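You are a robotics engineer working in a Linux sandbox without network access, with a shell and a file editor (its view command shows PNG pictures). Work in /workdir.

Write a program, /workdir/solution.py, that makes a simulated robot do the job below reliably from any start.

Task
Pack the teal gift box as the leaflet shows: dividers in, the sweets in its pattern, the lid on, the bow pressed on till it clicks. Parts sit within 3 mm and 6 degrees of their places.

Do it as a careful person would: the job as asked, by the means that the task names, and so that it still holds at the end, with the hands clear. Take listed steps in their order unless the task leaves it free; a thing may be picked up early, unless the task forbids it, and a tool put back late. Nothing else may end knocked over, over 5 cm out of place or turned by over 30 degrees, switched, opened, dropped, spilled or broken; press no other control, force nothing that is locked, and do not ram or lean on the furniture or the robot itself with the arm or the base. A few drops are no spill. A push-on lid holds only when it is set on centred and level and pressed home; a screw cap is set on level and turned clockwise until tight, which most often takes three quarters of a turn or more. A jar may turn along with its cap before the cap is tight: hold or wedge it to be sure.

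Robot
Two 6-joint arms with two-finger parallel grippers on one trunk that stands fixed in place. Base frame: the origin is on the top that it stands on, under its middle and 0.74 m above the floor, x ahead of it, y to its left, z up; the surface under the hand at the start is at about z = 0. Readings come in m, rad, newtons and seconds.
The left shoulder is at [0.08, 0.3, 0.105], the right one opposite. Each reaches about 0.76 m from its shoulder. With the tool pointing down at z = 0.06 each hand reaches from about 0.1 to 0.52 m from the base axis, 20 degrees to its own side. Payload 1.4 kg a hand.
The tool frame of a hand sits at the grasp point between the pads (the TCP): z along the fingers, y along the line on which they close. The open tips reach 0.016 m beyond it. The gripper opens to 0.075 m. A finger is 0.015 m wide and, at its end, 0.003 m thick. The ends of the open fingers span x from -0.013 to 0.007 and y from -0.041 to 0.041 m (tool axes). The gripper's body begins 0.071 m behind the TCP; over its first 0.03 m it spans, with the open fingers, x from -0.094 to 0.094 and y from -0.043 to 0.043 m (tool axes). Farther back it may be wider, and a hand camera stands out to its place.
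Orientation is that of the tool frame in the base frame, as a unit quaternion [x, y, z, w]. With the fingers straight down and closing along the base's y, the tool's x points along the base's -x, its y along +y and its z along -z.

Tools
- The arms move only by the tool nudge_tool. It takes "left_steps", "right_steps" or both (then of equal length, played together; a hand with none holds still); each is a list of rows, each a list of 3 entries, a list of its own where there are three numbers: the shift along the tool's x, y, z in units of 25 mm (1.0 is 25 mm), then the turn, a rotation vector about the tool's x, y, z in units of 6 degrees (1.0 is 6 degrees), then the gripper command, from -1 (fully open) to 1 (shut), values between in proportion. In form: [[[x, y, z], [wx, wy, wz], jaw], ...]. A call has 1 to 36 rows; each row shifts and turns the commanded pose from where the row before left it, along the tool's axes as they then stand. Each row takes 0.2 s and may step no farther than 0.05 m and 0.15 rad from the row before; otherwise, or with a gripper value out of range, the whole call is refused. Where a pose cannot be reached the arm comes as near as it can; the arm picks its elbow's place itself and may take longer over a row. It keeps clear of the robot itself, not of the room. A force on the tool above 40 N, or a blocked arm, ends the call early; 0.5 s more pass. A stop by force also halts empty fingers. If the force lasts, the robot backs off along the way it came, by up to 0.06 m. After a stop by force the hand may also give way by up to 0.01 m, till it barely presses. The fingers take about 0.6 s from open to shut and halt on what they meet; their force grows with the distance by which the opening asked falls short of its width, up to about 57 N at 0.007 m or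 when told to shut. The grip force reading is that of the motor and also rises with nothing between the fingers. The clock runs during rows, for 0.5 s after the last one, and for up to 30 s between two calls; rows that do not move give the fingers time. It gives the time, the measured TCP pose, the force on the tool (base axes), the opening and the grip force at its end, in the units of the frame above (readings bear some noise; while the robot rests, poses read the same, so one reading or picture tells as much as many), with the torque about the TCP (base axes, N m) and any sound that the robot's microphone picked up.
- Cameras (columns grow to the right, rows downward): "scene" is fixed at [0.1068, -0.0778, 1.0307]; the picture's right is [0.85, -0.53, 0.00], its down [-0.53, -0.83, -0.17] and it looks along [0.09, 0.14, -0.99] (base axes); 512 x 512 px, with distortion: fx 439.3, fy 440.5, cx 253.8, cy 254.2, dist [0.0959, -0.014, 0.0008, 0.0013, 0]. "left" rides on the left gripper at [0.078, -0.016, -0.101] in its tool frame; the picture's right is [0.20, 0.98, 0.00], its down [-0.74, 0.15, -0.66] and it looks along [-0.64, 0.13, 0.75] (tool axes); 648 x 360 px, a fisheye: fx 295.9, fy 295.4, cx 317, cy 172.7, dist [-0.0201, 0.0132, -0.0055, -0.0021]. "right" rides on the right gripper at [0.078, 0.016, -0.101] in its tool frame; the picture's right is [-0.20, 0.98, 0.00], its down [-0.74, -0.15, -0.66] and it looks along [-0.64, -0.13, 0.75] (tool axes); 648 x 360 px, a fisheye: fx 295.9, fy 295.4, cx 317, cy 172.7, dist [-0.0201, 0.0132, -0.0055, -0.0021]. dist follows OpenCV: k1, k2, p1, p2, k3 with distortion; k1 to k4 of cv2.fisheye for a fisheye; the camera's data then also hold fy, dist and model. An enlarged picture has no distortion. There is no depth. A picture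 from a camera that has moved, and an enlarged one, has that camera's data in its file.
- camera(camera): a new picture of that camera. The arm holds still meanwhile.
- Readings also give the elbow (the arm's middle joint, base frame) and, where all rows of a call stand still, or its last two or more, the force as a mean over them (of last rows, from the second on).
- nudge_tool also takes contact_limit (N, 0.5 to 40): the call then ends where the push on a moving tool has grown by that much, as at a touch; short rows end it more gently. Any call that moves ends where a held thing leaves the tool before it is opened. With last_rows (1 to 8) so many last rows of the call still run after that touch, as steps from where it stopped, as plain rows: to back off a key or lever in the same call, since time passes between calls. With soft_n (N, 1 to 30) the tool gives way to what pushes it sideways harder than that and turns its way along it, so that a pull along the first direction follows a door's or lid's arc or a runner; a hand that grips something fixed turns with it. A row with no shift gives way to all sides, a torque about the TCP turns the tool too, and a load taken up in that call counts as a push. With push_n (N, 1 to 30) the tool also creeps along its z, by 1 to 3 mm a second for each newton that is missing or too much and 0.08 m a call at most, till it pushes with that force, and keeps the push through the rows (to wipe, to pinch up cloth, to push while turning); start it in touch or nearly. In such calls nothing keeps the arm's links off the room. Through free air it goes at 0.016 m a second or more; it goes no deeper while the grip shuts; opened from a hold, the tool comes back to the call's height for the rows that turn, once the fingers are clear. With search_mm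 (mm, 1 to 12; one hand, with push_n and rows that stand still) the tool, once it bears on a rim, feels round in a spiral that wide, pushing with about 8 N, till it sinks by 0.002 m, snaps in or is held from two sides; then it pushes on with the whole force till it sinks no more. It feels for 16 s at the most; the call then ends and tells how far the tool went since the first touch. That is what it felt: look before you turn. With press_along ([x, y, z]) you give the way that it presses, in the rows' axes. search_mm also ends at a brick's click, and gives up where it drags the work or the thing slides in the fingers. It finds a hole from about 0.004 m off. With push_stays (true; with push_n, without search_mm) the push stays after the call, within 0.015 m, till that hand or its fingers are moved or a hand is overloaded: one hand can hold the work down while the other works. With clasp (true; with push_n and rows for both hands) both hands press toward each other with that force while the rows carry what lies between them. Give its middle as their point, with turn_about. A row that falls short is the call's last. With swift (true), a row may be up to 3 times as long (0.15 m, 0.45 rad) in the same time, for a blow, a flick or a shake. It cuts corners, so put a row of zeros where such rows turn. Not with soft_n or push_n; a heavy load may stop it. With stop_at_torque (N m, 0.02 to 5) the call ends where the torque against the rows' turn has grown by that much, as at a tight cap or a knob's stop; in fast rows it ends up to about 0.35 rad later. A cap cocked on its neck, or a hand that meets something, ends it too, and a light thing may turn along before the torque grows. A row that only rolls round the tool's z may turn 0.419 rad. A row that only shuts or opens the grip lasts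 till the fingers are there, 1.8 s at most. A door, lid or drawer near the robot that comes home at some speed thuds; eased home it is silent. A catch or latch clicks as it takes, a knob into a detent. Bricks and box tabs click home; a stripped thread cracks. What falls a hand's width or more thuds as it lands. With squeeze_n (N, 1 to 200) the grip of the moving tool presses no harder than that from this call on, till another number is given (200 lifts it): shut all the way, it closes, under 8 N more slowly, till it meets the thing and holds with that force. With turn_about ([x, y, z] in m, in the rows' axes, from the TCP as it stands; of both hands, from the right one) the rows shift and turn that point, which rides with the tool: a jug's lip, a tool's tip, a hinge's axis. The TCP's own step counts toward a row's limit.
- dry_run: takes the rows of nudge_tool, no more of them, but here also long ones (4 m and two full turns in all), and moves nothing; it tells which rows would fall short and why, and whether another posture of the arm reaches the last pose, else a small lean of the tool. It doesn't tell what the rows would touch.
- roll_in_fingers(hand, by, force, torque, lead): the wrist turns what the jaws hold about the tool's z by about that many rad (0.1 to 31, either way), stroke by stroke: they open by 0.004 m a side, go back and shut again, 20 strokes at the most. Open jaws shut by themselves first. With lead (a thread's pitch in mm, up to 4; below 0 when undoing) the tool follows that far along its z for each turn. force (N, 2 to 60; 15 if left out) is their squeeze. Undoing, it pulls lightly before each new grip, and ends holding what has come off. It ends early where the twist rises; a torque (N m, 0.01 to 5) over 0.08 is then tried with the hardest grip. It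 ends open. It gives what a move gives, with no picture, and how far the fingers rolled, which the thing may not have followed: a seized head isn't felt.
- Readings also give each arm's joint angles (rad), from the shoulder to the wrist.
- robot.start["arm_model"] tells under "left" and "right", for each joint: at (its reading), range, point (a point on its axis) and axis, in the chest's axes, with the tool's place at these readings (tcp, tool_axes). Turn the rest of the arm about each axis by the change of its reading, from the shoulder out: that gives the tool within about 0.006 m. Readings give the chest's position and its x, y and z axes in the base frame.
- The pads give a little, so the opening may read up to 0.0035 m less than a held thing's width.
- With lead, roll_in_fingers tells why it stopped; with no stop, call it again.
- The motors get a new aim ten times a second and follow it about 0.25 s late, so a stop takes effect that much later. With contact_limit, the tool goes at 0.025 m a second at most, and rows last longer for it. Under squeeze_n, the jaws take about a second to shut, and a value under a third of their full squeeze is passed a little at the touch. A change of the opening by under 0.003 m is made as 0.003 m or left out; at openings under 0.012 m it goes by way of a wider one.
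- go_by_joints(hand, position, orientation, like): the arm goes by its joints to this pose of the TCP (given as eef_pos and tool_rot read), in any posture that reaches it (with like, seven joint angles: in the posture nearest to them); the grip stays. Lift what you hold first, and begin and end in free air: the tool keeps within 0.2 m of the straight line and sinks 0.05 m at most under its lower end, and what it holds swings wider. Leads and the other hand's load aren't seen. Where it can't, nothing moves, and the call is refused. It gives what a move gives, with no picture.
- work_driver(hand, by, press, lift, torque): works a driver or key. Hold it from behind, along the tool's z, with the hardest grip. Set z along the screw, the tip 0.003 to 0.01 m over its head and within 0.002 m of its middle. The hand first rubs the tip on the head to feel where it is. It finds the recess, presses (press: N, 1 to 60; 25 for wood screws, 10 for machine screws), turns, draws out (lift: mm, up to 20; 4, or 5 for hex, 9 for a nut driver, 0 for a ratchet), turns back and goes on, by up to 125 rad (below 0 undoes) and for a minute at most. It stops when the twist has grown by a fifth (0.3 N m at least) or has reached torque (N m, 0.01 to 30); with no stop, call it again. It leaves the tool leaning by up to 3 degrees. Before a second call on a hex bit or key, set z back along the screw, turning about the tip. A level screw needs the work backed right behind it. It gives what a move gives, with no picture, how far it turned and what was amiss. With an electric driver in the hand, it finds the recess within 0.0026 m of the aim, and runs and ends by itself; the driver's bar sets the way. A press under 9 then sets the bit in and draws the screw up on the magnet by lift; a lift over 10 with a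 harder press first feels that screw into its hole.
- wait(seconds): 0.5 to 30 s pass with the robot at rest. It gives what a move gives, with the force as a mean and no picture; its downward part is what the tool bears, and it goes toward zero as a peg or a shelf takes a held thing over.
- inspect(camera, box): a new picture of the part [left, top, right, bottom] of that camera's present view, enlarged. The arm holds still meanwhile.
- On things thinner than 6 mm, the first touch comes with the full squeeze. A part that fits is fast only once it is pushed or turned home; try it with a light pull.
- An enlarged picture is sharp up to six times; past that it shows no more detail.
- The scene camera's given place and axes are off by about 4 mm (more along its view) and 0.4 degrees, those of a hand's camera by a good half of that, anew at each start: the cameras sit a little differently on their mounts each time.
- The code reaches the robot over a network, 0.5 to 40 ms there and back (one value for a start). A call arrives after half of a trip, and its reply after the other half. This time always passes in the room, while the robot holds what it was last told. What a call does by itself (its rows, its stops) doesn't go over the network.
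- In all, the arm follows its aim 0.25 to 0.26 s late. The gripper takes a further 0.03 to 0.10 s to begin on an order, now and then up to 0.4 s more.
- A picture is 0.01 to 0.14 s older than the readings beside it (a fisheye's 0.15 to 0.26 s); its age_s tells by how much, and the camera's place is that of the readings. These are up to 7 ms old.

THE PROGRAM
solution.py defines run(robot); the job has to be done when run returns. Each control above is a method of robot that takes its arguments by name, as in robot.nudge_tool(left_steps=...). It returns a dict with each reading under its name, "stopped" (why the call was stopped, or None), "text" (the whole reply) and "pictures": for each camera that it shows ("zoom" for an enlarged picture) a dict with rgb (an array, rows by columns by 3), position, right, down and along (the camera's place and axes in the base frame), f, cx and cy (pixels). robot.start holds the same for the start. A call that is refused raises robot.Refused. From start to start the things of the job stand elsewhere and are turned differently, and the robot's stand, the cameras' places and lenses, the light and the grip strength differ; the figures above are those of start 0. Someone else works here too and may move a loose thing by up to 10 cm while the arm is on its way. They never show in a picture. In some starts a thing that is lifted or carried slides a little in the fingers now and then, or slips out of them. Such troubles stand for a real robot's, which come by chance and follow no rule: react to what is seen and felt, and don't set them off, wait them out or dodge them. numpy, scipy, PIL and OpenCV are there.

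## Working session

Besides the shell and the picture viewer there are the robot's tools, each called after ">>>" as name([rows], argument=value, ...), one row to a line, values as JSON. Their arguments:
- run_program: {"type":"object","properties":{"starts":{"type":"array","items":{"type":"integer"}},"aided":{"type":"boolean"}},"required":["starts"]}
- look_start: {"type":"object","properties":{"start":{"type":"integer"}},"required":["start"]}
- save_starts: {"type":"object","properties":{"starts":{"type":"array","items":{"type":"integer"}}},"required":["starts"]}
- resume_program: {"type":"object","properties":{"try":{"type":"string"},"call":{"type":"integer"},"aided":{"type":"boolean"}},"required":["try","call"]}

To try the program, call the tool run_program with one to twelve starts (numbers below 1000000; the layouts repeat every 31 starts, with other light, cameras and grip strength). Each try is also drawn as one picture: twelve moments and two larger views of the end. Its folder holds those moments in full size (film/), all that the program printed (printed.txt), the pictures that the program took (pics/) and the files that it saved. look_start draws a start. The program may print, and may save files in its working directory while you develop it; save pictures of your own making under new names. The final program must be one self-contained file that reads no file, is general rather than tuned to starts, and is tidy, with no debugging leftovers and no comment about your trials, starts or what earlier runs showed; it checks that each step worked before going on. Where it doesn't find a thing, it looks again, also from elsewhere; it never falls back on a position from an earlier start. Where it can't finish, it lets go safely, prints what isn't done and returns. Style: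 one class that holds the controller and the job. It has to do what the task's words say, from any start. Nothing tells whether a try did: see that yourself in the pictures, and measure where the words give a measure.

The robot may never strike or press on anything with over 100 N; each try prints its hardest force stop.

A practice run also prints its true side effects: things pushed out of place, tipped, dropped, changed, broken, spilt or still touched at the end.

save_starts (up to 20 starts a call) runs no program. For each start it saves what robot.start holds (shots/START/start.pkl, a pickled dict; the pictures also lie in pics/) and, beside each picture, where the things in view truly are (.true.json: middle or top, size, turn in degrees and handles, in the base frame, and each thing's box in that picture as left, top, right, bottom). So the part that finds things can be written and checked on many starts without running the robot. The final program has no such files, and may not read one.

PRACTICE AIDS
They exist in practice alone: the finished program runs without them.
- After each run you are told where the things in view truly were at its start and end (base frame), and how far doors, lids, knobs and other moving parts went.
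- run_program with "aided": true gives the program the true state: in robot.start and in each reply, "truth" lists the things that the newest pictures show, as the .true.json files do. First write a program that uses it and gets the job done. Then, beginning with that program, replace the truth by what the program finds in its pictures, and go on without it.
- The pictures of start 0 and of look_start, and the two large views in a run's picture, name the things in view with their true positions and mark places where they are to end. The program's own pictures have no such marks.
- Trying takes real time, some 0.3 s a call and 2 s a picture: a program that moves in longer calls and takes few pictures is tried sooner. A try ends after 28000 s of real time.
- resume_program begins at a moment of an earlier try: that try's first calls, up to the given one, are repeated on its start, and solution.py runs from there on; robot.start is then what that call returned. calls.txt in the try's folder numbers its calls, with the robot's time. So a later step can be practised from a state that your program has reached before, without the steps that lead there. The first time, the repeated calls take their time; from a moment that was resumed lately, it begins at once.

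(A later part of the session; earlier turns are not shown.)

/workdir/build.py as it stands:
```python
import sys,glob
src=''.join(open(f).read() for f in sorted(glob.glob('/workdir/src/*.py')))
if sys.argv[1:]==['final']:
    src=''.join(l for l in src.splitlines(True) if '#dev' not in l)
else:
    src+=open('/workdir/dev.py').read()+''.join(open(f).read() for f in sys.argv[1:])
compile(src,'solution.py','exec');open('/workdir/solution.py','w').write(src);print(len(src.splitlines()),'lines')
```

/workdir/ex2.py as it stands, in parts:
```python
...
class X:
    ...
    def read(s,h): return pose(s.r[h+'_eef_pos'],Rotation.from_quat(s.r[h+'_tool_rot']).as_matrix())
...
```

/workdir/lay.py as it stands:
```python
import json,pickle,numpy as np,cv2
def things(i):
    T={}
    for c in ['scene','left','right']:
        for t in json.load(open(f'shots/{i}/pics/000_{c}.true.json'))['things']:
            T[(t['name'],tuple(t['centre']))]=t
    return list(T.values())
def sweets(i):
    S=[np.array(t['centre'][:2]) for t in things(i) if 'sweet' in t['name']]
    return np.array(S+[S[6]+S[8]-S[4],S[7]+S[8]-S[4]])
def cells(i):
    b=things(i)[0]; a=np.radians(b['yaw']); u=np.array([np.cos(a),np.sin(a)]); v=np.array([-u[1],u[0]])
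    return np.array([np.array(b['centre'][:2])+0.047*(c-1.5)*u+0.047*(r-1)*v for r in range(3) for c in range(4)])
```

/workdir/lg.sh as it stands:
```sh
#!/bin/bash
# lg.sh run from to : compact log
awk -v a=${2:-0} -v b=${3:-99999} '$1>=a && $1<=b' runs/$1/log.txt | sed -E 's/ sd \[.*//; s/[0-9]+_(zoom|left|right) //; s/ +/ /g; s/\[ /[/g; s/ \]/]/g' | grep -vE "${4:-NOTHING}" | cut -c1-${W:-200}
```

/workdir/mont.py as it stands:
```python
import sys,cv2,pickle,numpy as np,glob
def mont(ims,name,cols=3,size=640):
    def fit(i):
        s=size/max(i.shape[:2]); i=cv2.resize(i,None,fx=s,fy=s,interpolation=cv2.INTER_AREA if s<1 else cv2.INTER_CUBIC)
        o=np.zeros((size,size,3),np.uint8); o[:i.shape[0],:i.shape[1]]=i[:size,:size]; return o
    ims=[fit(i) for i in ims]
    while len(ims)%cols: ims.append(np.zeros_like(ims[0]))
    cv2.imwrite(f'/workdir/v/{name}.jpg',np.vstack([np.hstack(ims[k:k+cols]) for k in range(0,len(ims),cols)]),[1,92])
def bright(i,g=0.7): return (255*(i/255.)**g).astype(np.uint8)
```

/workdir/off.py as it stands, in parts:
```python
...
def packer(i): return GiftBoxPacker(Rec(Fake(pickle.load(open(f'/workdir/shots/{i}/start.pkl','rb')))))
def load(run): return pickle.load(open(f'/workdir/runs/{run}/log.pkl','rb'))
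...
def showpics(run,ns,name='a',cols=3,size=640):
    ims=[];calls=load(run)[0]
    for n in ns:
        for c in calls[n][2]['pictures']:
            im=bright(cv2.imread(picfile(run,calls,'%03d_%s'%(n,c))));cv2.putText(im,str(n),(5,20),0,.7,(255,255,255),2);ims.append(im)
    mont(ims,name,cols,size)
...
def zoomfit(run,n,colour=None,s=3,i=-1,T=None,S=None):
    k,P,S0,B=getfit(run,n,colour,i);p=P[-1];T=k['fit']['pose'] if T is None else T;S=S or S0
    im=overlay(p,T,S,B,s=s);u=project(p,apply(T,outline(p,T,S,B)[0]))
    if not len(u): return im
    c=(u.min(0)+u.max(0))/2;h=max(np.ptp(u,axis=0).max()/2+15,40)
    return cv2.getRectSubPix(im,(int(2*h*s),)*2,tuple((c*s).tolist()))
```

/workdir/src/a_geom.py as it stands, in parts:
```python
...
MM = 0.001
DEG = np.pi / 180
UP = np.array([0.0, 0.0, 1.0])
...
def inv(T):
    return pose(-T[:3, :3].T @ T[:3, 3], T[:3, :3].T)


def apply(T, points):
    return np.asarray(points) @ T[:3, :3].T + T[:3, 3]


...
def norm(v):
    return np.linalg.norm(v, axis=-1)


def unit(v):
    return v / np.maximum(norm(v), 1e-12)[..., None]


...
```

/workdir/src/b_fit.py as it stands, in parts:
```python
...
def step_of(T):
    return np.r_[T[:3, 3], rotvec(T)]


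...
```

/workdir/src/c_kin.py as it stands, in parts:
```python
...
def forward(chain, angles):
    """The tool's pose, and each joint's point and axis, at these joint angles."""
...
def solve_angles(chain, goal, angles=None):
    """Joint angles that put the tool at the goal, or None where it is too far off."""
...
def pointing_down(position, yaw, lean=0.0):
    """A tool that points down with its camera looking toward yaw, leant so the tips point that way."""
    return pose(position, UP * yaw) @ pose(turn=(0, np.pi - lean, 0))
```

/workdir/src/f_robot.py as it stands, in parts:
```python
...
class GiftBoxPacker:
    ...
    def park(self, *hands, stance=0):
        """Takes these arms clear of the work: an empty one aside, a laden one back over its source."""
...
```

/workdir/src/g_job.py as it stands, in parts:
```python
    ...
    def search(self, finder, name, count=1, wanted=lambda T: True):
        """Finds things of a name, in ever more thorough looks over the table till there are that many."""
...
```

View /workdir/runs/017_start38/film.png

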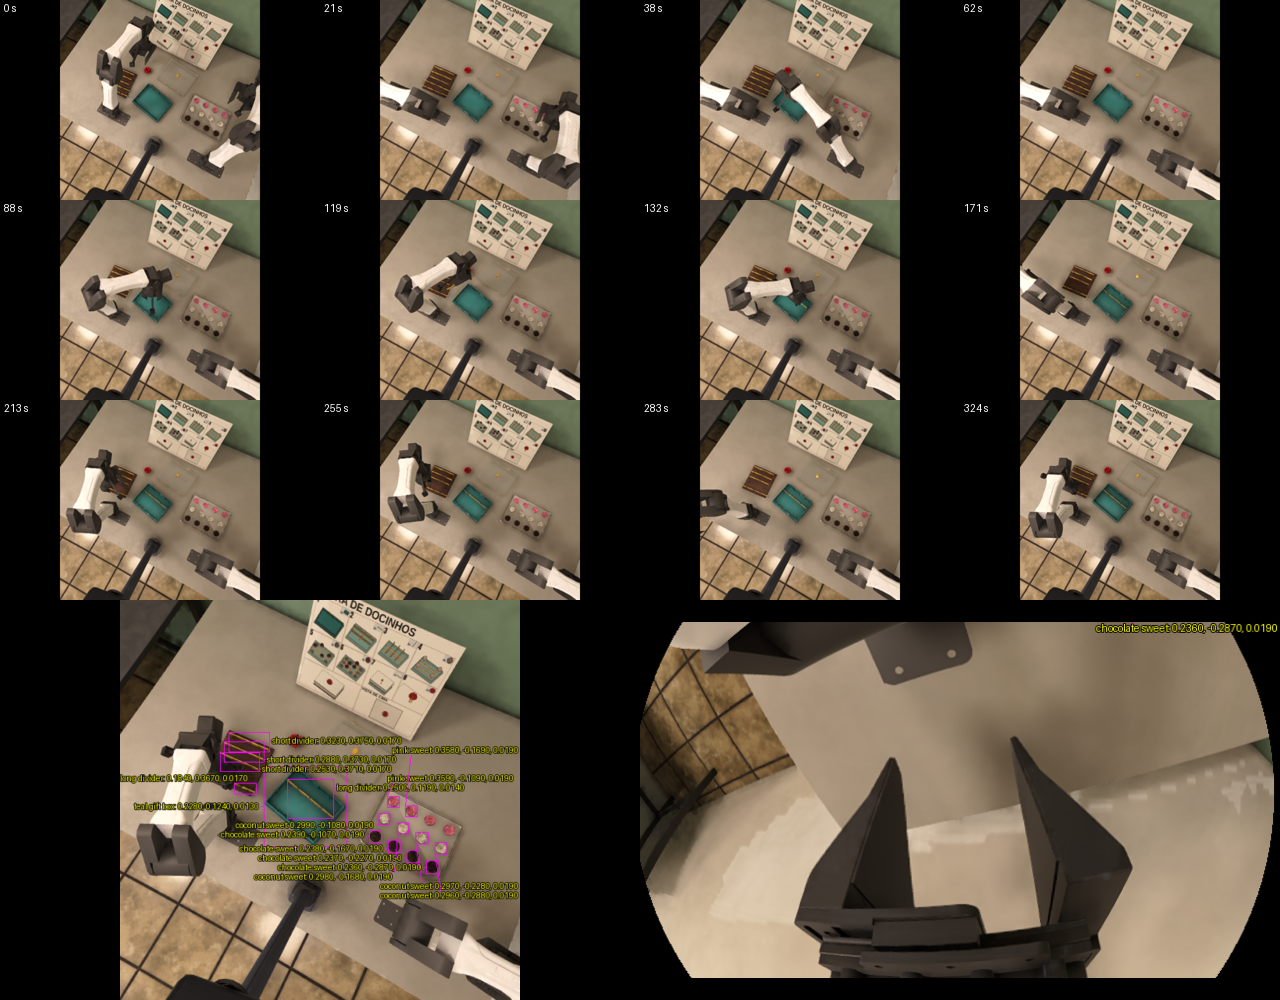

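```bash
cd /workdir && cat > e10.py <<'E'

def experiment(p):
    import re
    R=p.robot._r;hand='left';arm=p.arms[hand];foot=arm.chain['points'][0];res=[]
    p.park('right')
    def row(A,B):
        s=step_of(inv(A)@B);return [(s[:3]/0.025).tolist(),(s[3:]/(6*DEG)).tolist(),0.0]
    first=True
    for bearing,leans in ((0,(0,12,24,-12)),(45,(0,)),(-45,(0,))):
      for lean in leans:
        for z in (0.025,0.05,0.075,0.10,0.13):
          for roll in ((-135,-115,-95,-75,-55,-30,0,30,55,75,95,115,135) if lean==0 and bearing==0 else (-115,-75,0,30,55,75,95,115)):
            b=bearing*DEG
            def P(r,rl): return pointing_down((foot[0]+r*np.cos(b),foot[1]+r*np.sin(b),z),b+rl*DEG,lean*DEG)
            rs=np.arange(0.21,0.04,-0.005)[:33]
            Ts=[arm.command,P(0.25,roll/2),P(0.25,roll)]+[P(r,roll) for r in rs]
            try: r=R.dry_run(left_steps=[row(A,B) for A,B in zip(Ts,Ts[1:])])
            except Exception as e: r={'text':'REF '+str(e)}
            if first: print(r['text'][:600]);first=False
            res.append((bearing,lean,z,roll,r['text']))
    pickle.dump(res,open('map.pkl','wb'))
E
python build.py e10.py; python - <<'E'
exec(open('lay.py').read())
import numpy as np
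for i in range(31):
    T=things(i);d=[t for t in T if 'divider' in t['name']]
    o=[]
    for t in d:
        v=np.array(t['centre'][:2])-(0.06,0.3);o.append('%s r%3.0f b%4.0f y%4.0f'%(t['name'][0],np.linalg.norm(v)*1e3,np.degrees(np.arctan2(v[1],v[0])),(t['yaw']-np.degrees(np.arctan2(v[1],v[0])))%180))
    S=sweets(i);b=np.array(T[0]['centre'][:2])
    print(i,o[0],'|',o[1],'|',o[-1],'| sweets rR %3.0f..%3.0f'%tuple(np.sort(np.linalg.norm(S-(0.06,-0.3),axis=1))[[0,-1]]*1e3),'box',(b*1e3).round(),round(T[0]['yaw']))
E
```

```text
1512 lines
0 l r119 b  24 y  87 | l r154 b  24 y  87 | s r259 b  23 y  88 | sweets rR 133..312 box [160.  69.] 81
1 l r269 b -10 y 112 | l r303 b  -8 y 110 | s r402 b  -3 y 105 | sweets rR 141..280 box [172.  81.] -95
2 l r261 b   5 y  88 | l r296 b   4 y  89 | s r400 b   4 y  89 | sweets rR 274..404 box [213.  71.] -168
3 l r195 b -29 y 156 | l r211 b -20 y 147 | s r282 b  -2 y 129 | sweets rR 296..439 box [180. -86.] 17
4 l r206 b  66 y  16 | l r218 b  58 y  24 | s r278 b  37 y  45 | sweets rR 188..399 box [249. 219.] 133
5 l r166 b -26 y 132 | l r193 b -19 y 125 | s r285 b  -7 y 113 | sweets rR 260..436 box [237. -17.] -142
6 l r137 b -25 y 137 | l r163 b -16 y 128 | s r253 b  -1 y 113 | sweets rR 120..269 box [232. -31.] -105
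7 l r141 b  28 y  65 | l r173 b  23 y  70 | s r273 b  16 y  77 | sweets rR 176..355 box [228. 124.] 77
8 l r221 b  -6 y  80 | l r256 b  -7 y  81 | s r360 b -10 y  84 | sweets rR 215..362 box [203.  21.] 174
9 l r143 b   7 y 111 | l r177 b  11 y 107 | s r279 b  18 y 100 | sweets rR 186..379 box [208.  85.] 104
10 l r221 b  49 y  67 | l r253 b  46 y  70 | s r353 b  40 y  76 | sweets rR 158..374 box [208. 238.] -93
11 l r175 b  -3 y  64 | l r208 b  -7 y  68 | s r308 b -14 y  75 | sweets rR 149..286 box [265. -41.] -82
12 l r190 b  67 y  43 | l r215 b  60 y  50 | s r304 b  47 y  63 | sweets rR 260..476 box [250. 240.] -50
13 l r220 b -20 y 124 | l r250 b -15 y 119 | s r345 b  -7 y 111 | sweets rR 141..296 box [277.  -6.] -95
14 l r214 b  75 y  15 | l r226 b  66 y  24 | s r285 b  46 y  44 | sweets rR 241..454 box [279. 274.] -92
15 l r152 b  57 y  46 | l r178 b  49 y  54 | s r270 b  36 y  67 | sweets rR 178..394 box [252. 186.] 88
16 l r239 b  -5 y  90 | l r274 b  -5 y  90 | s r379 b  -5 y  90 | sweets rR 131..287 box [218.   9.] 2
17 l r148 b  19 y  72 | l r182 b  16 y  75 | s r284 b  10 y  81 | sweets rR 115..318 box [183.  46.] 169
18 l r250 b  81 y   4 | l r254 b  74 y  11 | s r294 b  53 y  32 | sweets rR 334..515 box [238. 276.] -172
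19 l r352 b  64 y   8 | l r358 b  59 y  13 | s r395 b  44 y  28 | sweets rR 275..491 box [246. 337.] 89
20 l r231 b  16 y  83 | l r266 b  15 y  84 | s r370 b  13 y  86 | sweets rR 163..313 box [256. 162.] 169
21 l r154 b -39 y 139 | l r179 b -31 y 131 | s r267 b -16 y 116 | sweets rR 213..360 box [162. -65.] 98
22 l r201 b -37 y 144 | l r224 b -30 y 137 | s r305 b -16 y 123 | sweets rR 170..316 box [214. -61.] 38
23 l r110 b   4 y  61 | l r141 b  -3 y  68 | s r242 b -12 y  77 | sweets rR 285..429 box [244.  12.] -178
24 l r180 b  70 y  24 | l r198 b  60 y  34 | s r271 b  42 y  52 | sweets rR 302..490 box [223. 212.] 99
25 l r154 b  46 y  31 | l r176 b  36 y  41 | s r258 b  18 y  59 | sweets rR 136..319 box [285. 126.] 92
26 l r122 b  -2 y  84 | l r156 b  -4 y  86 | s r261 b  -5 y  87 | sweets rR 221..353 box [206.  -9.] -3
27 l r196 b  -2 y 131 | l r224 b   4 y 125 | s r316 b  15 y 114 | sweets rR 203..407 box [186.  97.] -178
28 l r142 b -47 y 115 | l r175 b -42 y 110 | s r275 b -34 y 102 | sweets rR 131..312 box [256. -59.] -2
29 l r171 b   1 y  90 | l r206 b   1 y  90 | s r311 b   1 y  90 | sweets rR 180..329 box [214.  49.] -85
30 l r234 b  60 y  19 | l r247 b  52 y  27 | s r309 b  35 y  44 | sweets rR 164..376 box [245. 221.] -165
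```

>>> run_program(starts=[38])

```text
start 38: the program ran to its end; ended at 13 s after 266 calls; force stops 0; side effects: none; picture: runs/018_start38/film.png
truly, at the start (base frame, m): teal gift box middle [0.228, 0.124, 0.013], turned 77.0 degrees; long divider middle [0.184, 0.367, 0.017], turned -87.0 degrees; long divider middle [0.219, 0.369, 0.017], turned -87.0 degrees; short divider middle [0.253, 0.371, 0.017], turned -87.0 degrees; short divider middle [0.288, 0.373, 0.017], turned -87.0 degrees; short divider middle [0.323, 0.375, 0.017], turned -87.0 degrees; chocolate sweet middle [0.239, -0.107, 0.019], turned -91.0 degrees; chocolate sweet middle [0.238, -0.167, 0.019], turned -54.0 degrees; chocolate sweet middle [0.237, -0.227, 0.019], turned -17.0 degrees; chocolate sweet middle [0.236, -0.287, 0.019], turned 20.0 degrees; coconut sweet middle [0.299, -0.108, 0.019], turned -54.0 degrees; coconut sweet middle [0.298, -0.168, 0.019], turned -17.0 degrees; coconut sweet middle [0.297, -0.228, 0.019], turned 20.0 degrees; coconut sweet middle [0.296, -0.288, 0.019], turned 57.0 degrees; pink sweet middle [0.359, -0.109, 0.019], turned -17.0 degrees; pink sweet middle [0.358, -0.169, 0.019], turned 20.0 degrees
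truly, at the end (base frame, m): teal gift box middle [0.228, 0.124, 0.013], turned 77.0 degrees; long divider middle [0.184, 0.367, 0.017], turned -87.0 degrees; long divider middle [0.219, 0.369, 0.017], turned -87.0 degrees; short divider middle [0.253, 0.371, 0.017], turned -87.0 degrees; short divider middle [0.288, 0.373, 0.017], turned -87.0 degrees; short divider middle [0.323, 0.375, 0.017], turned -87.0 degrees; chocolate sweet middle [0.239, -0.107, 0.019], turned -91.0 degrees; chocolate sweet middle [0.238, -0.167, 0.019], turned -54.0 degrees; chocolate sweet middle [0.237, -0.227, 0.019], turned -17.0 degrees; chocolate sweet middle [0.236, -0.287, 0.019], turned 20.0 degrees; coconut sweet middle [0.299, -0.108, 0.019], turned -54.0 degrees; coconut sweet middle [0.298, -0.168, 0.019], turned -17.0 degrees; coconut sweet middle [0.297, -0.228, 0.019], turned 20.0 degrees; coconut sweet middle [0.296, -0.288, 0.019], turned 57.0 degrees; pink sweet middle [0.359, -0.109, 0.019], turned -17.0 degrees; pink sweet middle [0.358, -0.169, 0.019], turned 20.0 degrees
left hand would fall short: row 2, 3, 4, 5, 6, 7, 8, 9, 10, 11, 12, 13, 14, 15, 16, 17, 18, 19, 20, 21, 22, 23, 24, 25, 26, 27, 28, 29, 30, 31, 32, 33, 34, 35 (row 2: joint 6 at its end (1 is at the shoulder); short by 0.002 m and 0.14 rad; no clear posture reaches the last pose from here)
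real 119 s cpu 2
```

```bash
cd /workdir && cat > t.py <<'E'
import pickle,re,numpy as np,collections
res=pickle.load(open('runs/018_start38/map.pkl','rb'))
rs=np.arange(0.21,0.04,-0.005)[:33]
tab=collections.defaultdict(list)
for b,l,z,roll,t in res:
    m=re.search(r'\(row (\d+): ([^;]*);',t)
    if not m: s='  ok ' if 'REF' not in t else 'REF'
    else:
        k=int(m[1])-3
        s=('%3.0f'%(rs[k]*1e3) if k>=0 else ' --')+('B' if 'body' in m[2] else 'j'+m[2][6] if 'joint' in m[2] else '?')
    tab[b,l,z].append('%4d:%-5s'%(roll,s))
for k,v in tab.items(): print('%3d %3d %.3f'%k,''.join(v))
print(set(re.sub(r'[\d.]+','#',t[t.find('('):]) for *_,t in res))
E
python t.py
```

```text
  0   0 0.025 -135: --j6-115:140B  -95:125B  -75:120B  -55:110B  -30:150B    0:155B   30: 80B   55:110B   75:125B   95:125B  115:140B  135: --j6
  0   0 0.050 -135: --j6-115:140B  -95:125B  -75:125B  -55:110B  -30:140B    0:145B   30: 80B   55:110B   75:125B   95:125B  115:140B  135: --j6
  0   0 0.075 -135: --j6-115:130B  -95:115B  -75:115B  -55:105B  -30:120B    0:125B   30: 80B   55:105B   75:115B   95:115B  115:130B  135: --j6
  0   0 0.100 -135: --j6-115:120B  -95:110B  -75:105B  -55:100B  -30: 85B    0:100B   30: 80B   55:100B   75:105B   95:110B  115:120B  135: --j6
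  0   0 0.130 -135: --j6-115:120j4 -95:105j4 -75:100B  -55: 95B  -30: 80B    0: 65j4  30: 75B   55: 95B   75:100B   95:105B  115:115j4 135: --j6
  0  12 0.025 -115:140B  -75:125B    0:185B   30:115B   55:120B   75:130B   95:130B  115:135B 
  0  12 0.050 -115:135B  -75:130B    0:175B   30: 90B   55:120B   75:130B   95:125B  115:135B 
  0  12 0.075 -115:125B  -75:120B    0:160B   30: 85B   55:110B   75:120B   95:115B  115:125B 
  0  12 0.100 -115:115B  -75:110B    0:130B   30: 80B   55:100B   75:110B   95:110B  115:110B 
  0  12 0.130 -115:155j4 -75:100B    0: 85B   30: 70B   55: 90B   75:100B   95:115j4 115:150j4
  0  24 0.025 -115: --j6 -75:125B    0:195B   30:115B   55:130B   75:130B   95:125B  115: --j6
  0  24 0.050 -115: --j6 -75:130B    0:200B   30:105B   55:130B   75:130B   95:125B  115: --j6
  0  24 0.075 -115: --j6 -75:125B    0:190B   30: 95B   55:120B   75:125B   95:115B  115: --j6
  0  24 0.100 -115: --j6 -75:110B    0:170B   30: 80B   55:100B   75:110B   95:110B  115: --j6
  0  24 0.130 -115: --j4 -75:110j4   0:105B   30: 65B   55: 85j4  75:110j4  95:155j4 115: --j4
  0 -12 0.025 -115:135B  -75:115B    0:130B   30: 75B   55: 90B   75:115B   95:125B  115:135B 
  0 -12 0.050 -115:140B  -75:120B    0:120B   30: 65B   55: 95B   75:115B   95:125B  115:140B 
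  0 -12 0.075 -115:135B  -75:110B    0:100B   30: 75B   55:100B   75:110B   95:115B  115:135B 
  0 -12 0.100 -115:125B  -75:100B    0: 85B   30: 80B   55:100B   75:105B   95:110B  115:125B 
  0 -12 0.130 -115:110j4 -75:100j4   0:100j4  30: 95j4  55: 95j4  75:100j4  95:105j4 115:110j4
 45   0 0.025 -115:140B  -75:120B    0:155B   30:115B   55:125B   75:130B   95:140B  115:145B 
 45   0 0.050 -115:140B  -75:125B    0:145B   30:110B   55:115B   75:125B   95:125B  115:140B 
 45   0 0.075 -115:130B  -75:115B    0:125B   30: 80B   55:105B   75:115B   95:115B  115:130B 
 45   0 0.100 -115:115B  -75:105B    0:100B   30: 80B   55:100B   75:105B   95:110B  115:115B 
 45   0 0.130 -115:115j4 -75:100B    0: 65B   30: 75B   55: 95B   75:100B   95:105j4 115:115j4
-45   0 0.025 -115:145B  -75:130B    0:155B   30: 85B   55:110B   75:125B   95:130B  115:140B 
-45   0 0.050 -115:140B  -75:125B    0:150B   30: 80B   55:110B   75:125B   95:125B  115:140B 
-45   0 0.075 -115:135B  -75:115B    0:125B   30: 80B   55:105B   75:115B   95:120B  115:130B 
-45   0 0.100 -115:120B  -75:105B    0:100B   30: 80B   55:100B   75:105B   95:110B  115:120B 
-45   0 0.130 -115:120j4 -75:100B    0: 65j4  30: 75B   55: 95B   75:100B   95:105j4 115:120j4
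{"(row #: the arm would meet the robot's body; short by # m and # rad; no clear posture reaches the last pose from here; it does with the tool turned by [#, #, #] rad about the base axes)", '(row #: joint # at its end (# is at the shoulder); short by # m and # rad; no clear posture reaches the last pose from here)', "(row #: the arm would meet the robot's body; short by # m and # rad; no clear posture reaches the last pose from here)", '(row #: joint #, # at its end (# is at the shoulder); short by # m and # rad; no clear posture reaches the last pose from here)'}
```

```bash
cd /workdir && cat > t24.py <<'E'
exec(open('off.py').read())
import re
res=pickle.load(open('runs/018_start38/map.pkl','rb'));calls=load('018_start38')[0]
p=packer(7);ch=p.arms['left'].chain;foot=ch['points'][0]
rs=np.arange(0.21,0.04,-0.005)[:33];D=[]
for b,l,z,roll,t in res:
    m=re.search(r'\(row (\d+): ([^;]*);',t)
    if m and 'body' in m[2] and int(m[1])>=3:
        r=rs[int(m[1])-3]+0.0025;bb=b*DEG
        T=pointing_down((foot[0]+r*np.cos(bb),foot[1]+r*np.sin(bb),z),bb+roll*DEG,l*DEG)
        a=solve_angles(ch,T)
        if a is None: continue
        _,P,A=forward(ch,a);D.append(((b,l,z,roll,r),T,P,A))
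print(len(D))
def rim(x):
    pts=[]
    for lo,hi in (((x[0],-x[2],x[3]),(x[1],x[2],-70)),((50,x[5]-x[6],x[7]),(x[4],x[5]+x[6],-130))):
        C=np.array(list(itertools.product(*zip(lo,hi))))*MM
        pts+=[np.linspace(a,b,9) for a,b in itertools.combinations(C,2) if (a!=b).sum()==1]
    return np.concatenate(pts)
def seg(P,a,b):
    t=np.clip((P-a)@(b-a)/((b-a)@(b-a)),0,1);return norm(P-a-t[:,None]*(b-a))
def clear(x,H,T,P,A):
    Q=apply(T,H)
    return min((seg(Q,P[1],P[2])-x[8]*MM).min(),(seg(Q,P[0]*(1,1,0),P[0]*(1,1,0)+(0,0,0.105))-x[9]*MM).min())
def f(x):
    H=rim(x);return np.array([clear(x,H,*d[1:]) for d in D])/MM
x0=np.array([-60,14,90,-42,95,-16,20,-87,35,40.])
r=optimize.least_squares(lambda x:np.r_[f(x),0.15*(x-x0)],x0,loss='soft_l1',f_scale=3)
e=f(r.x);print(r.x,e.std(),np.percentile(e,[0,5,50,95,100]))
for i in np.argsort(-e)[:12]: print(D[i][0],e[i].round(1))
for i in np.argsort(e)[:8]: print(D[i][0],e[i].round(1))
E
python t24.py
```

```text
219
[ -58.2    7.4   61.8  -44.7  100.   -10.8   21.3 -128.8   46.2   40. ] 6.044824637836204 [-17.6  -6.5   0.1  12.5  20.6]
(0, 12, 0.13, 30, np.float64(0.07249999999999987)) 20.6
(45, 0, 0.13, 30, np.float64(0.07749999999999987)) 18.7
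(-45, 0, 0.13, 30, np.float64(0.07749999999999987)) 18.7
(0, 0, 0.13, 30, np.float64(0.07749999999999987)) 18.7
(0, 0, 0.13, 55, np.float64(0.09749999999999989)) 17.7
(-45, 0, 0.13, 55, np.float64(0.09749999999999989)) 17.7
(45, 0, 0.13, 55, np.float64(0.09749999999999989)) 17.7
(0, 0, 0.13, -55, np.float64(0.09749999999999989)) 17.7
(45, 0, 0.025, 95, np.float64(0.14249999999999993)) 15.3
(0, 0, 0.13, 95, np.float64(0.1074999999999999)) 14.9
(45, 0, 0.025, 55, np.float64(0.12749999999999992)) 13.3
(0, 24, 0.13, 30, np.float64(0.06749999999999987)) 12.4
(0, -12, 0.05, 30, np.float64(0.06749999999999987)) -17.6
(0, -12, 0.025, 30, np.float64(0.07749999999999987)) -17.3
(0, 24, 0.025, 0, np.float64(0.19749999999999998)) -12.8
(0, 0, 0.025, 30, np.float64(0.08249999999999988)) -12.5
(-45, 0, 0.025, 30, np.float64(0.08749999999999988)) -10.5
(45, 0, 0.075, 95, np.float64(0.11749999999999991)) -7.3
(0, 0, 0.075, 95, np.float64(0.11749999999999991)) -7.3
(0, 0, 0.075, -95, np.float64(0.11749999999999991)) -7.3
```

```bash
cd /workdir && cat >> t24.py <<'E'
print('----')
def boxd(Q,c,ax,h):
    d=np.abs((Q-c)@ax.T)-h;return norm(np.maximum(d,0))+np.minimum(d.max(1),0)
def clear2(x,H,T,P,A):
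    Q=apply(T,H);u=unit(P[2]-P[1]);L=norm(P[2]-P[1]);t=A[1];n=np.cross(t,u);rad=np.cross(t,UP)
    a=boxd(Q,(P[1]+P[2])/2,np.array([u,t,n]),np.array([L/2+x[8]*MM*.7,x[9]*MM,x[8]*MM]))
    b=boxd(Q,P[0]*(1,1,0)+(0,0,0.05),np.array([UP,t,rad]),np.array([0.05,x[10]*MM,x[11]*MM]))
    return min(a.min(),b.min())
def f2(x):
    H=rim(x);return np.array([clear2(x,H,*d[1:]) for d in D])/MM
for x0 in ([-60,14,90,-42,95,-16,20,-87,35,40,38,38.],[-60,14,70,-60,95,-16,20,-100,45,40,45,45.]):
    x0=np.array(x0,float)
    r=optimize.least_squares(lambda x:np.r_[f2(x),0.15*(x-x0)],x0,loss='soft_l1',f_scale=3,diff_step=1e-2)
    e=f2(r.x);print(r.x,e.std(),np.percentile(e,[0,5,50,95,100]))
    print([(D[i][0][:4],int(e[i])) for i in np.argsort(-e)[:8]]);print([(D[i][0][:4],int(e[i])) for i in np.argsort(e)[:8]])
E
python t24.py | sed -n '/----/,$p'; python - <<'E'
exec(open('/workdir/off.py').read())
showpics('017_start38',[70,83,109],cols=3,size=520)
E
```

```text
----
[ -55.     6.3   58.4  -35.   104.8   -6.8   27.3 -129.5   41.6   23.8   34.1   62.3] 5.243492986085645 [-12.8  -6.1  -0.1  12.3  17.6]
[((0, 0, 0.13, -55), 17), ((0, 0, 0.13, 55), 17), ((-45, 0, 0.13, 55), 17), ((45, 0, 0.13, 55), 17), ((0, 12, 0.13, 30), 15), ((0, 0, 0.13, 95), 12), ((0, 0, 0.13, 75), 12), ((-45, 0, 0.13, 75), 12)]
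[((0, -12, 0.05, 30), -12), ((0, -12, 0.025, 30), -12), ((0, 24, 0.025, 0), -12), ((0, 0, 0.025, 30), -9), ((-45, 0, 0.025, 30), -8), ((0, 12, 0.075, 95), -7), ((0, 0, 0.075, -95), -7), ((0, 0, 0.075, 95), -7)]
[ -57.2   -2.4  -36.6   -3.4   97.    -2.   -34.1 -121.8   94.1    1.5   44.1   45. ] 0.8464307877785519 [-1.5 -1.3 -0.   1.4  3.9]
[((0, 24, 0.025, 55), 3), ((0, 0, 0.025, -30), 2), ((0, 0, 0.05, -30), 2), ((-45, 0, 0.1, -115), 1), ((0, 0, 0.1, -115), 1), ((45, 0, 0.075, 95), 1), ((0, 0, 0.075, 95), 1), ((0, 0, 0.075, -95), 1)]
[((0, -12, 0.1, 0), -1), ((0, -12, 0.075, 0), -1), ((45, 0, 0.13, 0), -1), ((45, 0, 0.1, 0), -1), ((0, 0, 0.1, 0), -1), ((-45, 0, 0.1, 0), -1), ((0, 12, 0.13, 0), -1), ((0, 24, 0.13, 0), -1)]
```

View /workdir/v/a.jpg

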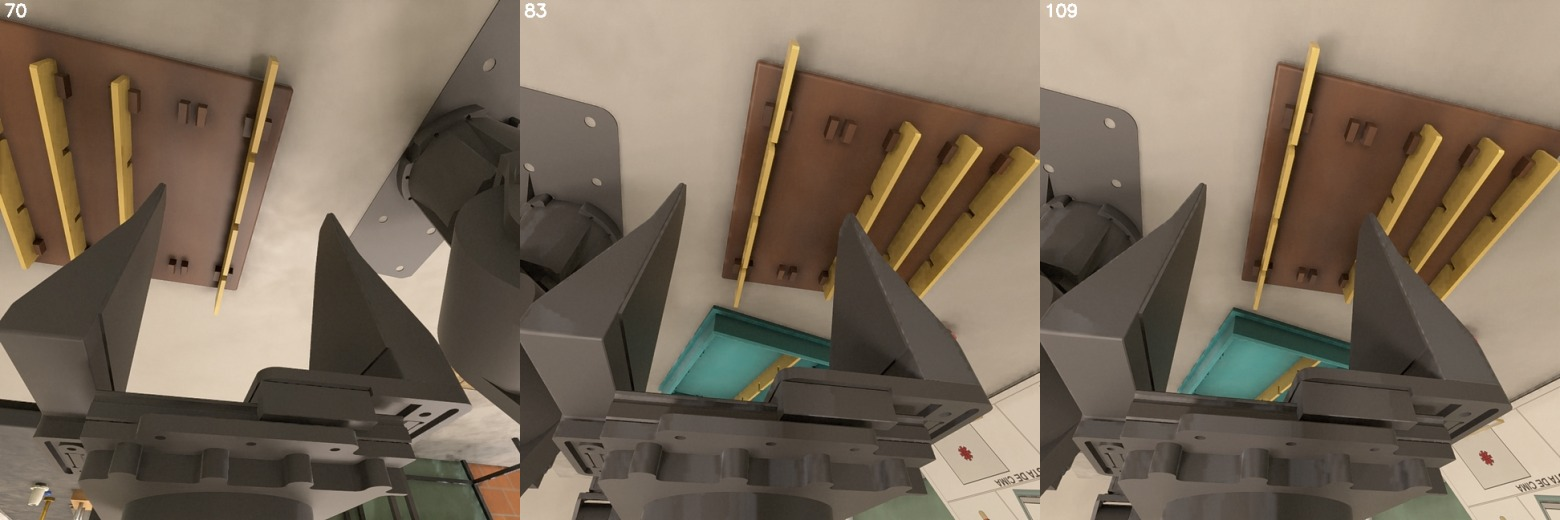

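```bash
cd /workdir && sed -i '/^def rim/,$d' t24.py && cat >> t24.py <<'E'
def rim(w,cx,cy,cw):
    pts=[]
    for lo,hi in (((-60,-w,-42),(14,w,-70)),((50,cy-cw,-87),(cx,cy+cw,-130))):
        C=np.array(list(itertools.product(*zip(lo,hi))))*MM
        pts+=[np.linspace(a,b,9) for a,b in itertools.combinations(C,2) if (a!=b).sum()==1]
    return np.concatenate(pts)
def f(x):
    H=rim(*x[:4]);o=[]
    for _,T,P,A in D:
        Q=apply(T,H)/MM;u=unit(T[:2,3]-P[0,:2]);c=P[0,:2]/MM+u*(x[4]-x[6]*np.maximum(0,Q[:,2:]-x[7]))
        o.append((norm(Q[:,:2]-c)-x[5]).min())
    return np.array(o)
x0=np.array([70,97,-16,20,15,40,0.7,120.])
r=optimize.least_squares(lambda x:np.r_[f(x),0.1*(x-x0)],x0,loss='soft_l1',f_scale=3,diff_step=1e-2)
e=f(r.x);print(r.x.round(2).tolist(),e.std(),np.percentile(e,[0,5,50,95,100]))
print([(D[i][0][:4],int(e[i])) for i in np.argsort(-e)[:14]]);print([(D[i][0][:4],int(e[i])) for i in np.argsort(e)[:8]])
E
python t24.py
```

```text
219
[64.85, 98.73, -7.24, 19.27, 36.08, 28.1, 0.4, 95.73] 6.281989486208353 [-25.6 -11.3   0.2   8.6  16.6]
[((0, -12, 0.1, 55), 16), ((45, 0, 0.025, 95), 13), ((0, 0, 0.13, 55), 12), ((0, 0, 0.13, -55), 12), ((45, 0, 0.13, 55), 12), ((-45, 0, 0.13, 55), 12), ((45, 0, 0.025, 55), 11), ((0, -12, 0.075, 55), 10), ((0, 0, 0.13, 95), 9), ((0, 24, 0.075, 0), 8), ((0, 12, 0.025, 0), 8), ((0, 24, 0.05, 0), 8), ((45, 0, 0.025, 115), 8), ((-45, 0, 0.025, -115), 8)]
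[((45, 0, 0.13, 0), -25), ((-45, 0, 0.1, 0), -22), ((0, 0, 0.1, 0), -22), ((45, 0, 0.1, 0), -22), ((0, 12, 0.1, 0), -18), ((0, 24, 0.13, 0), -16), ((0, 12, 0.13, 0), -15), ((0, -12, 0.025, 30), -13)]
```

```bash
cd /workdir && cat runs/017_start46/printed.txt | tail -5; W=170 ./lg.sh 017_start46 345 357; W=170 ./lg.sh 017_start46 394 404;  W=170 ./lg.sh 017_start46 440 463; python - <<'E'
exec(open('/workdir/off.py').read())
calls=load('017_start46')[0]
for n in (354,355,400,401,402):
    r=calls[n][2];print(n,calls[n][0],len(calls[n][1].get('left_steps',[])),r['t'],r['left_eef_pos'],r['left_opening'],r['left_grip_force'],r['stopped'])
E
```

```text
aces)} of the {kind.name} parts could not be placed")
<run_path>.Unfinished: 1 of the coconut parts could not be placed

real 1343 s cpu 64
345 t649 fit rough share 0.44 n 41 d [-1.3 -0.3 0.2] [-0. -0. -0.]
345 t649 search name=coconut looks=1 found=[[232.0, -103.0], [234.0, -165.0], [232.0, 16.0], [232.0, -44.0]]
345 t649 plan kind=coconut hand=left cost=0.036 grasp=[-0. 0. 26.8] [0. 180. 0.] source=[231.5 16.5 4.] [0. 0. -60.] index=0
350 t672 fit rough share 0.79 n 85 d [1.1 0.2 0.2] [0.1 -0.1 0.]
352 t676 fit rough share 0.65 n 61 d [-0.2 -0.3 0.5] [0.1 0. -0.]
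352 t676 settle miss=[-0.6 0.5 0.5 0.2 0.1 0.3] error=0.911
353 t678 down miss=[-1.3 1.8 -1.1] part=[231.7 15.7 4.1] [0. -0. -60.] F=[0.7, -0.9, 0.2]
354 t680 grip opening=31.1 F=6.6 held=[2.2 0. 1.1] [0. 0.2 0.]
355 t682 stopped text=t: 682.0
357 t685 failed fetched=None
357 t685 search name=coconut looks=0 found=[]
394 t747 fit rough share 0.62 n 58 d [-0. -0.1 0.] [0. 0. -0.]
394 t747 check miss=[-0.2 0.3 0.2] tilt=0.001 est [-23.7 47.3 5.2] true [-23.6 46.2 20.]
394 t747 search name=coconut looks=1 found=[[234.0, -164.0], [233.0, -104.0], [232.0, 19.0]]
394 t747 plan kind=coconut hand=left cost=0.293 grasp=[-2.7 0. 26.6] [0. 170. 0.] source=[233.3 -103.8 4.] [0. 0. -60.] index=0
396 t756 fit rough share 0.65 n 70 d [-0.4 -1.5 1.1] [0. -0.2 -0.]
398 t759 fit rough share 0.81 n 77 d [-0.6 -0.2 0.4] [0.1 -0. -0.]
398 t759 settle miss=[-1.1 0.6 0.3 0. -0. -0.] error=1.327
399 t761 down miss=[0.5 -0.4 -1.4] part=[231.4 -103.7 4.1] [0. -0. -60.] F=[1.5, -2.9, 1.0]
400 t764 grip opening=31.2 F=5.2 held=[-0.1 0. 1.4] [0. 0.2 0.]
402 t769 stopped text=t: 769.0
402 t769 failed fetched=('left', 0)
404 t772 search name=coconut looks=0 found=[]
443 t860 fit rough share 0.54 n 57 d [1.8 -1. -0.] [0.1 -0.1 -0.]
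445 t864 fit rough share 0.58 n 55 d [0.1 -0.2 -0.2] [-0. -0.1 -0.]
445 t864 settle miss=[1.4 -0.5 -0.5 0.2 -0. -0.] error=1.643
446 t866 down miss=[-0.5 -0. -1.1] part=[233.3 19.8 4.] [0. -0. 60.] F=[3.4, 4.6, 1.3]
447 t869 grip opening=31.1 F=6.4 held=[0.2 0. 0.7] [0. 0.4 0.]
451 t876 fit teal share 0.97 n 249 d [0.4 -0.7 0.8] [-0.3 -0.1 0.3]
452 t876 fit rough share 0.23 n 14 d [2.6 -0.1 2.6] [-0. 0.1 -0.]
453 t876 fit rough share 0.36 n 21 d [7.5 -1.1 -2.1] [4.3 -7.8 0.8]
456 t884 fit teal share 0.96 n 275 d [1.3 0.5 -0.6] [-0.1 0.1 0.]
457 t884 fit rough share 0.42 n 25 d [10.5 -0.9 -7.5] [2.7 -1.2 0.4]
458 t884 fit rough share 0.45 n 26 d [10.6 -0.6 -7.1] [3.9 -2.1 -2.1]
461 t893 fit teal share 0.98 n 257 d [-0.2 -0.8 1.1] [-0.2 -0.1 0.1]
462 t893 fit rough share 0.29 n 17 d [7.6 -0.3 -3.8] [5. -2.4 0.2]
463 t893 fit rough share 0.39 n 24 d [3.8 1.3 -2.8] [7.7 0.5 0.9]
463 t893 failed fetched=('right', 0)
354 nudge_tool 2 680.3 [0.2316, 0.0229, 0.0346] 0.0311 6.6 None
355 nudge_tool 8 682.0 [0.2313, 0.0248, 0.0469] 0.0264 2.9 stopped in row 4 (left hand): the held thing left the tool; the commanded pose is now the measured one
400 nudge_tool 2 764.0 [0.2311, -0.0926, 0.036] 0.0312 5.2 None
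401 nudge_tool 8 766.1 [0.2314, -0.0918, 0.0615] 0.0312 6.4 None
402 nudge_tool 35 769.0 [0.2531, -0.0546, 0.0945] 0.0022 0.1 stopped in row 7 (left hand): the held thing left the tool; the commanded pose is now the measured one
```

```bash
cd /workdir && python - <<'E'
exec(open('/workdir/off.py').read())
run='017_start46'
ims=[zoomfit(run,n,'rough',s=2) for n in (198,387,431,453,458,463,480,516,529)]
mont(ims,'a',3,480)
E
```

```text
(no output)
```

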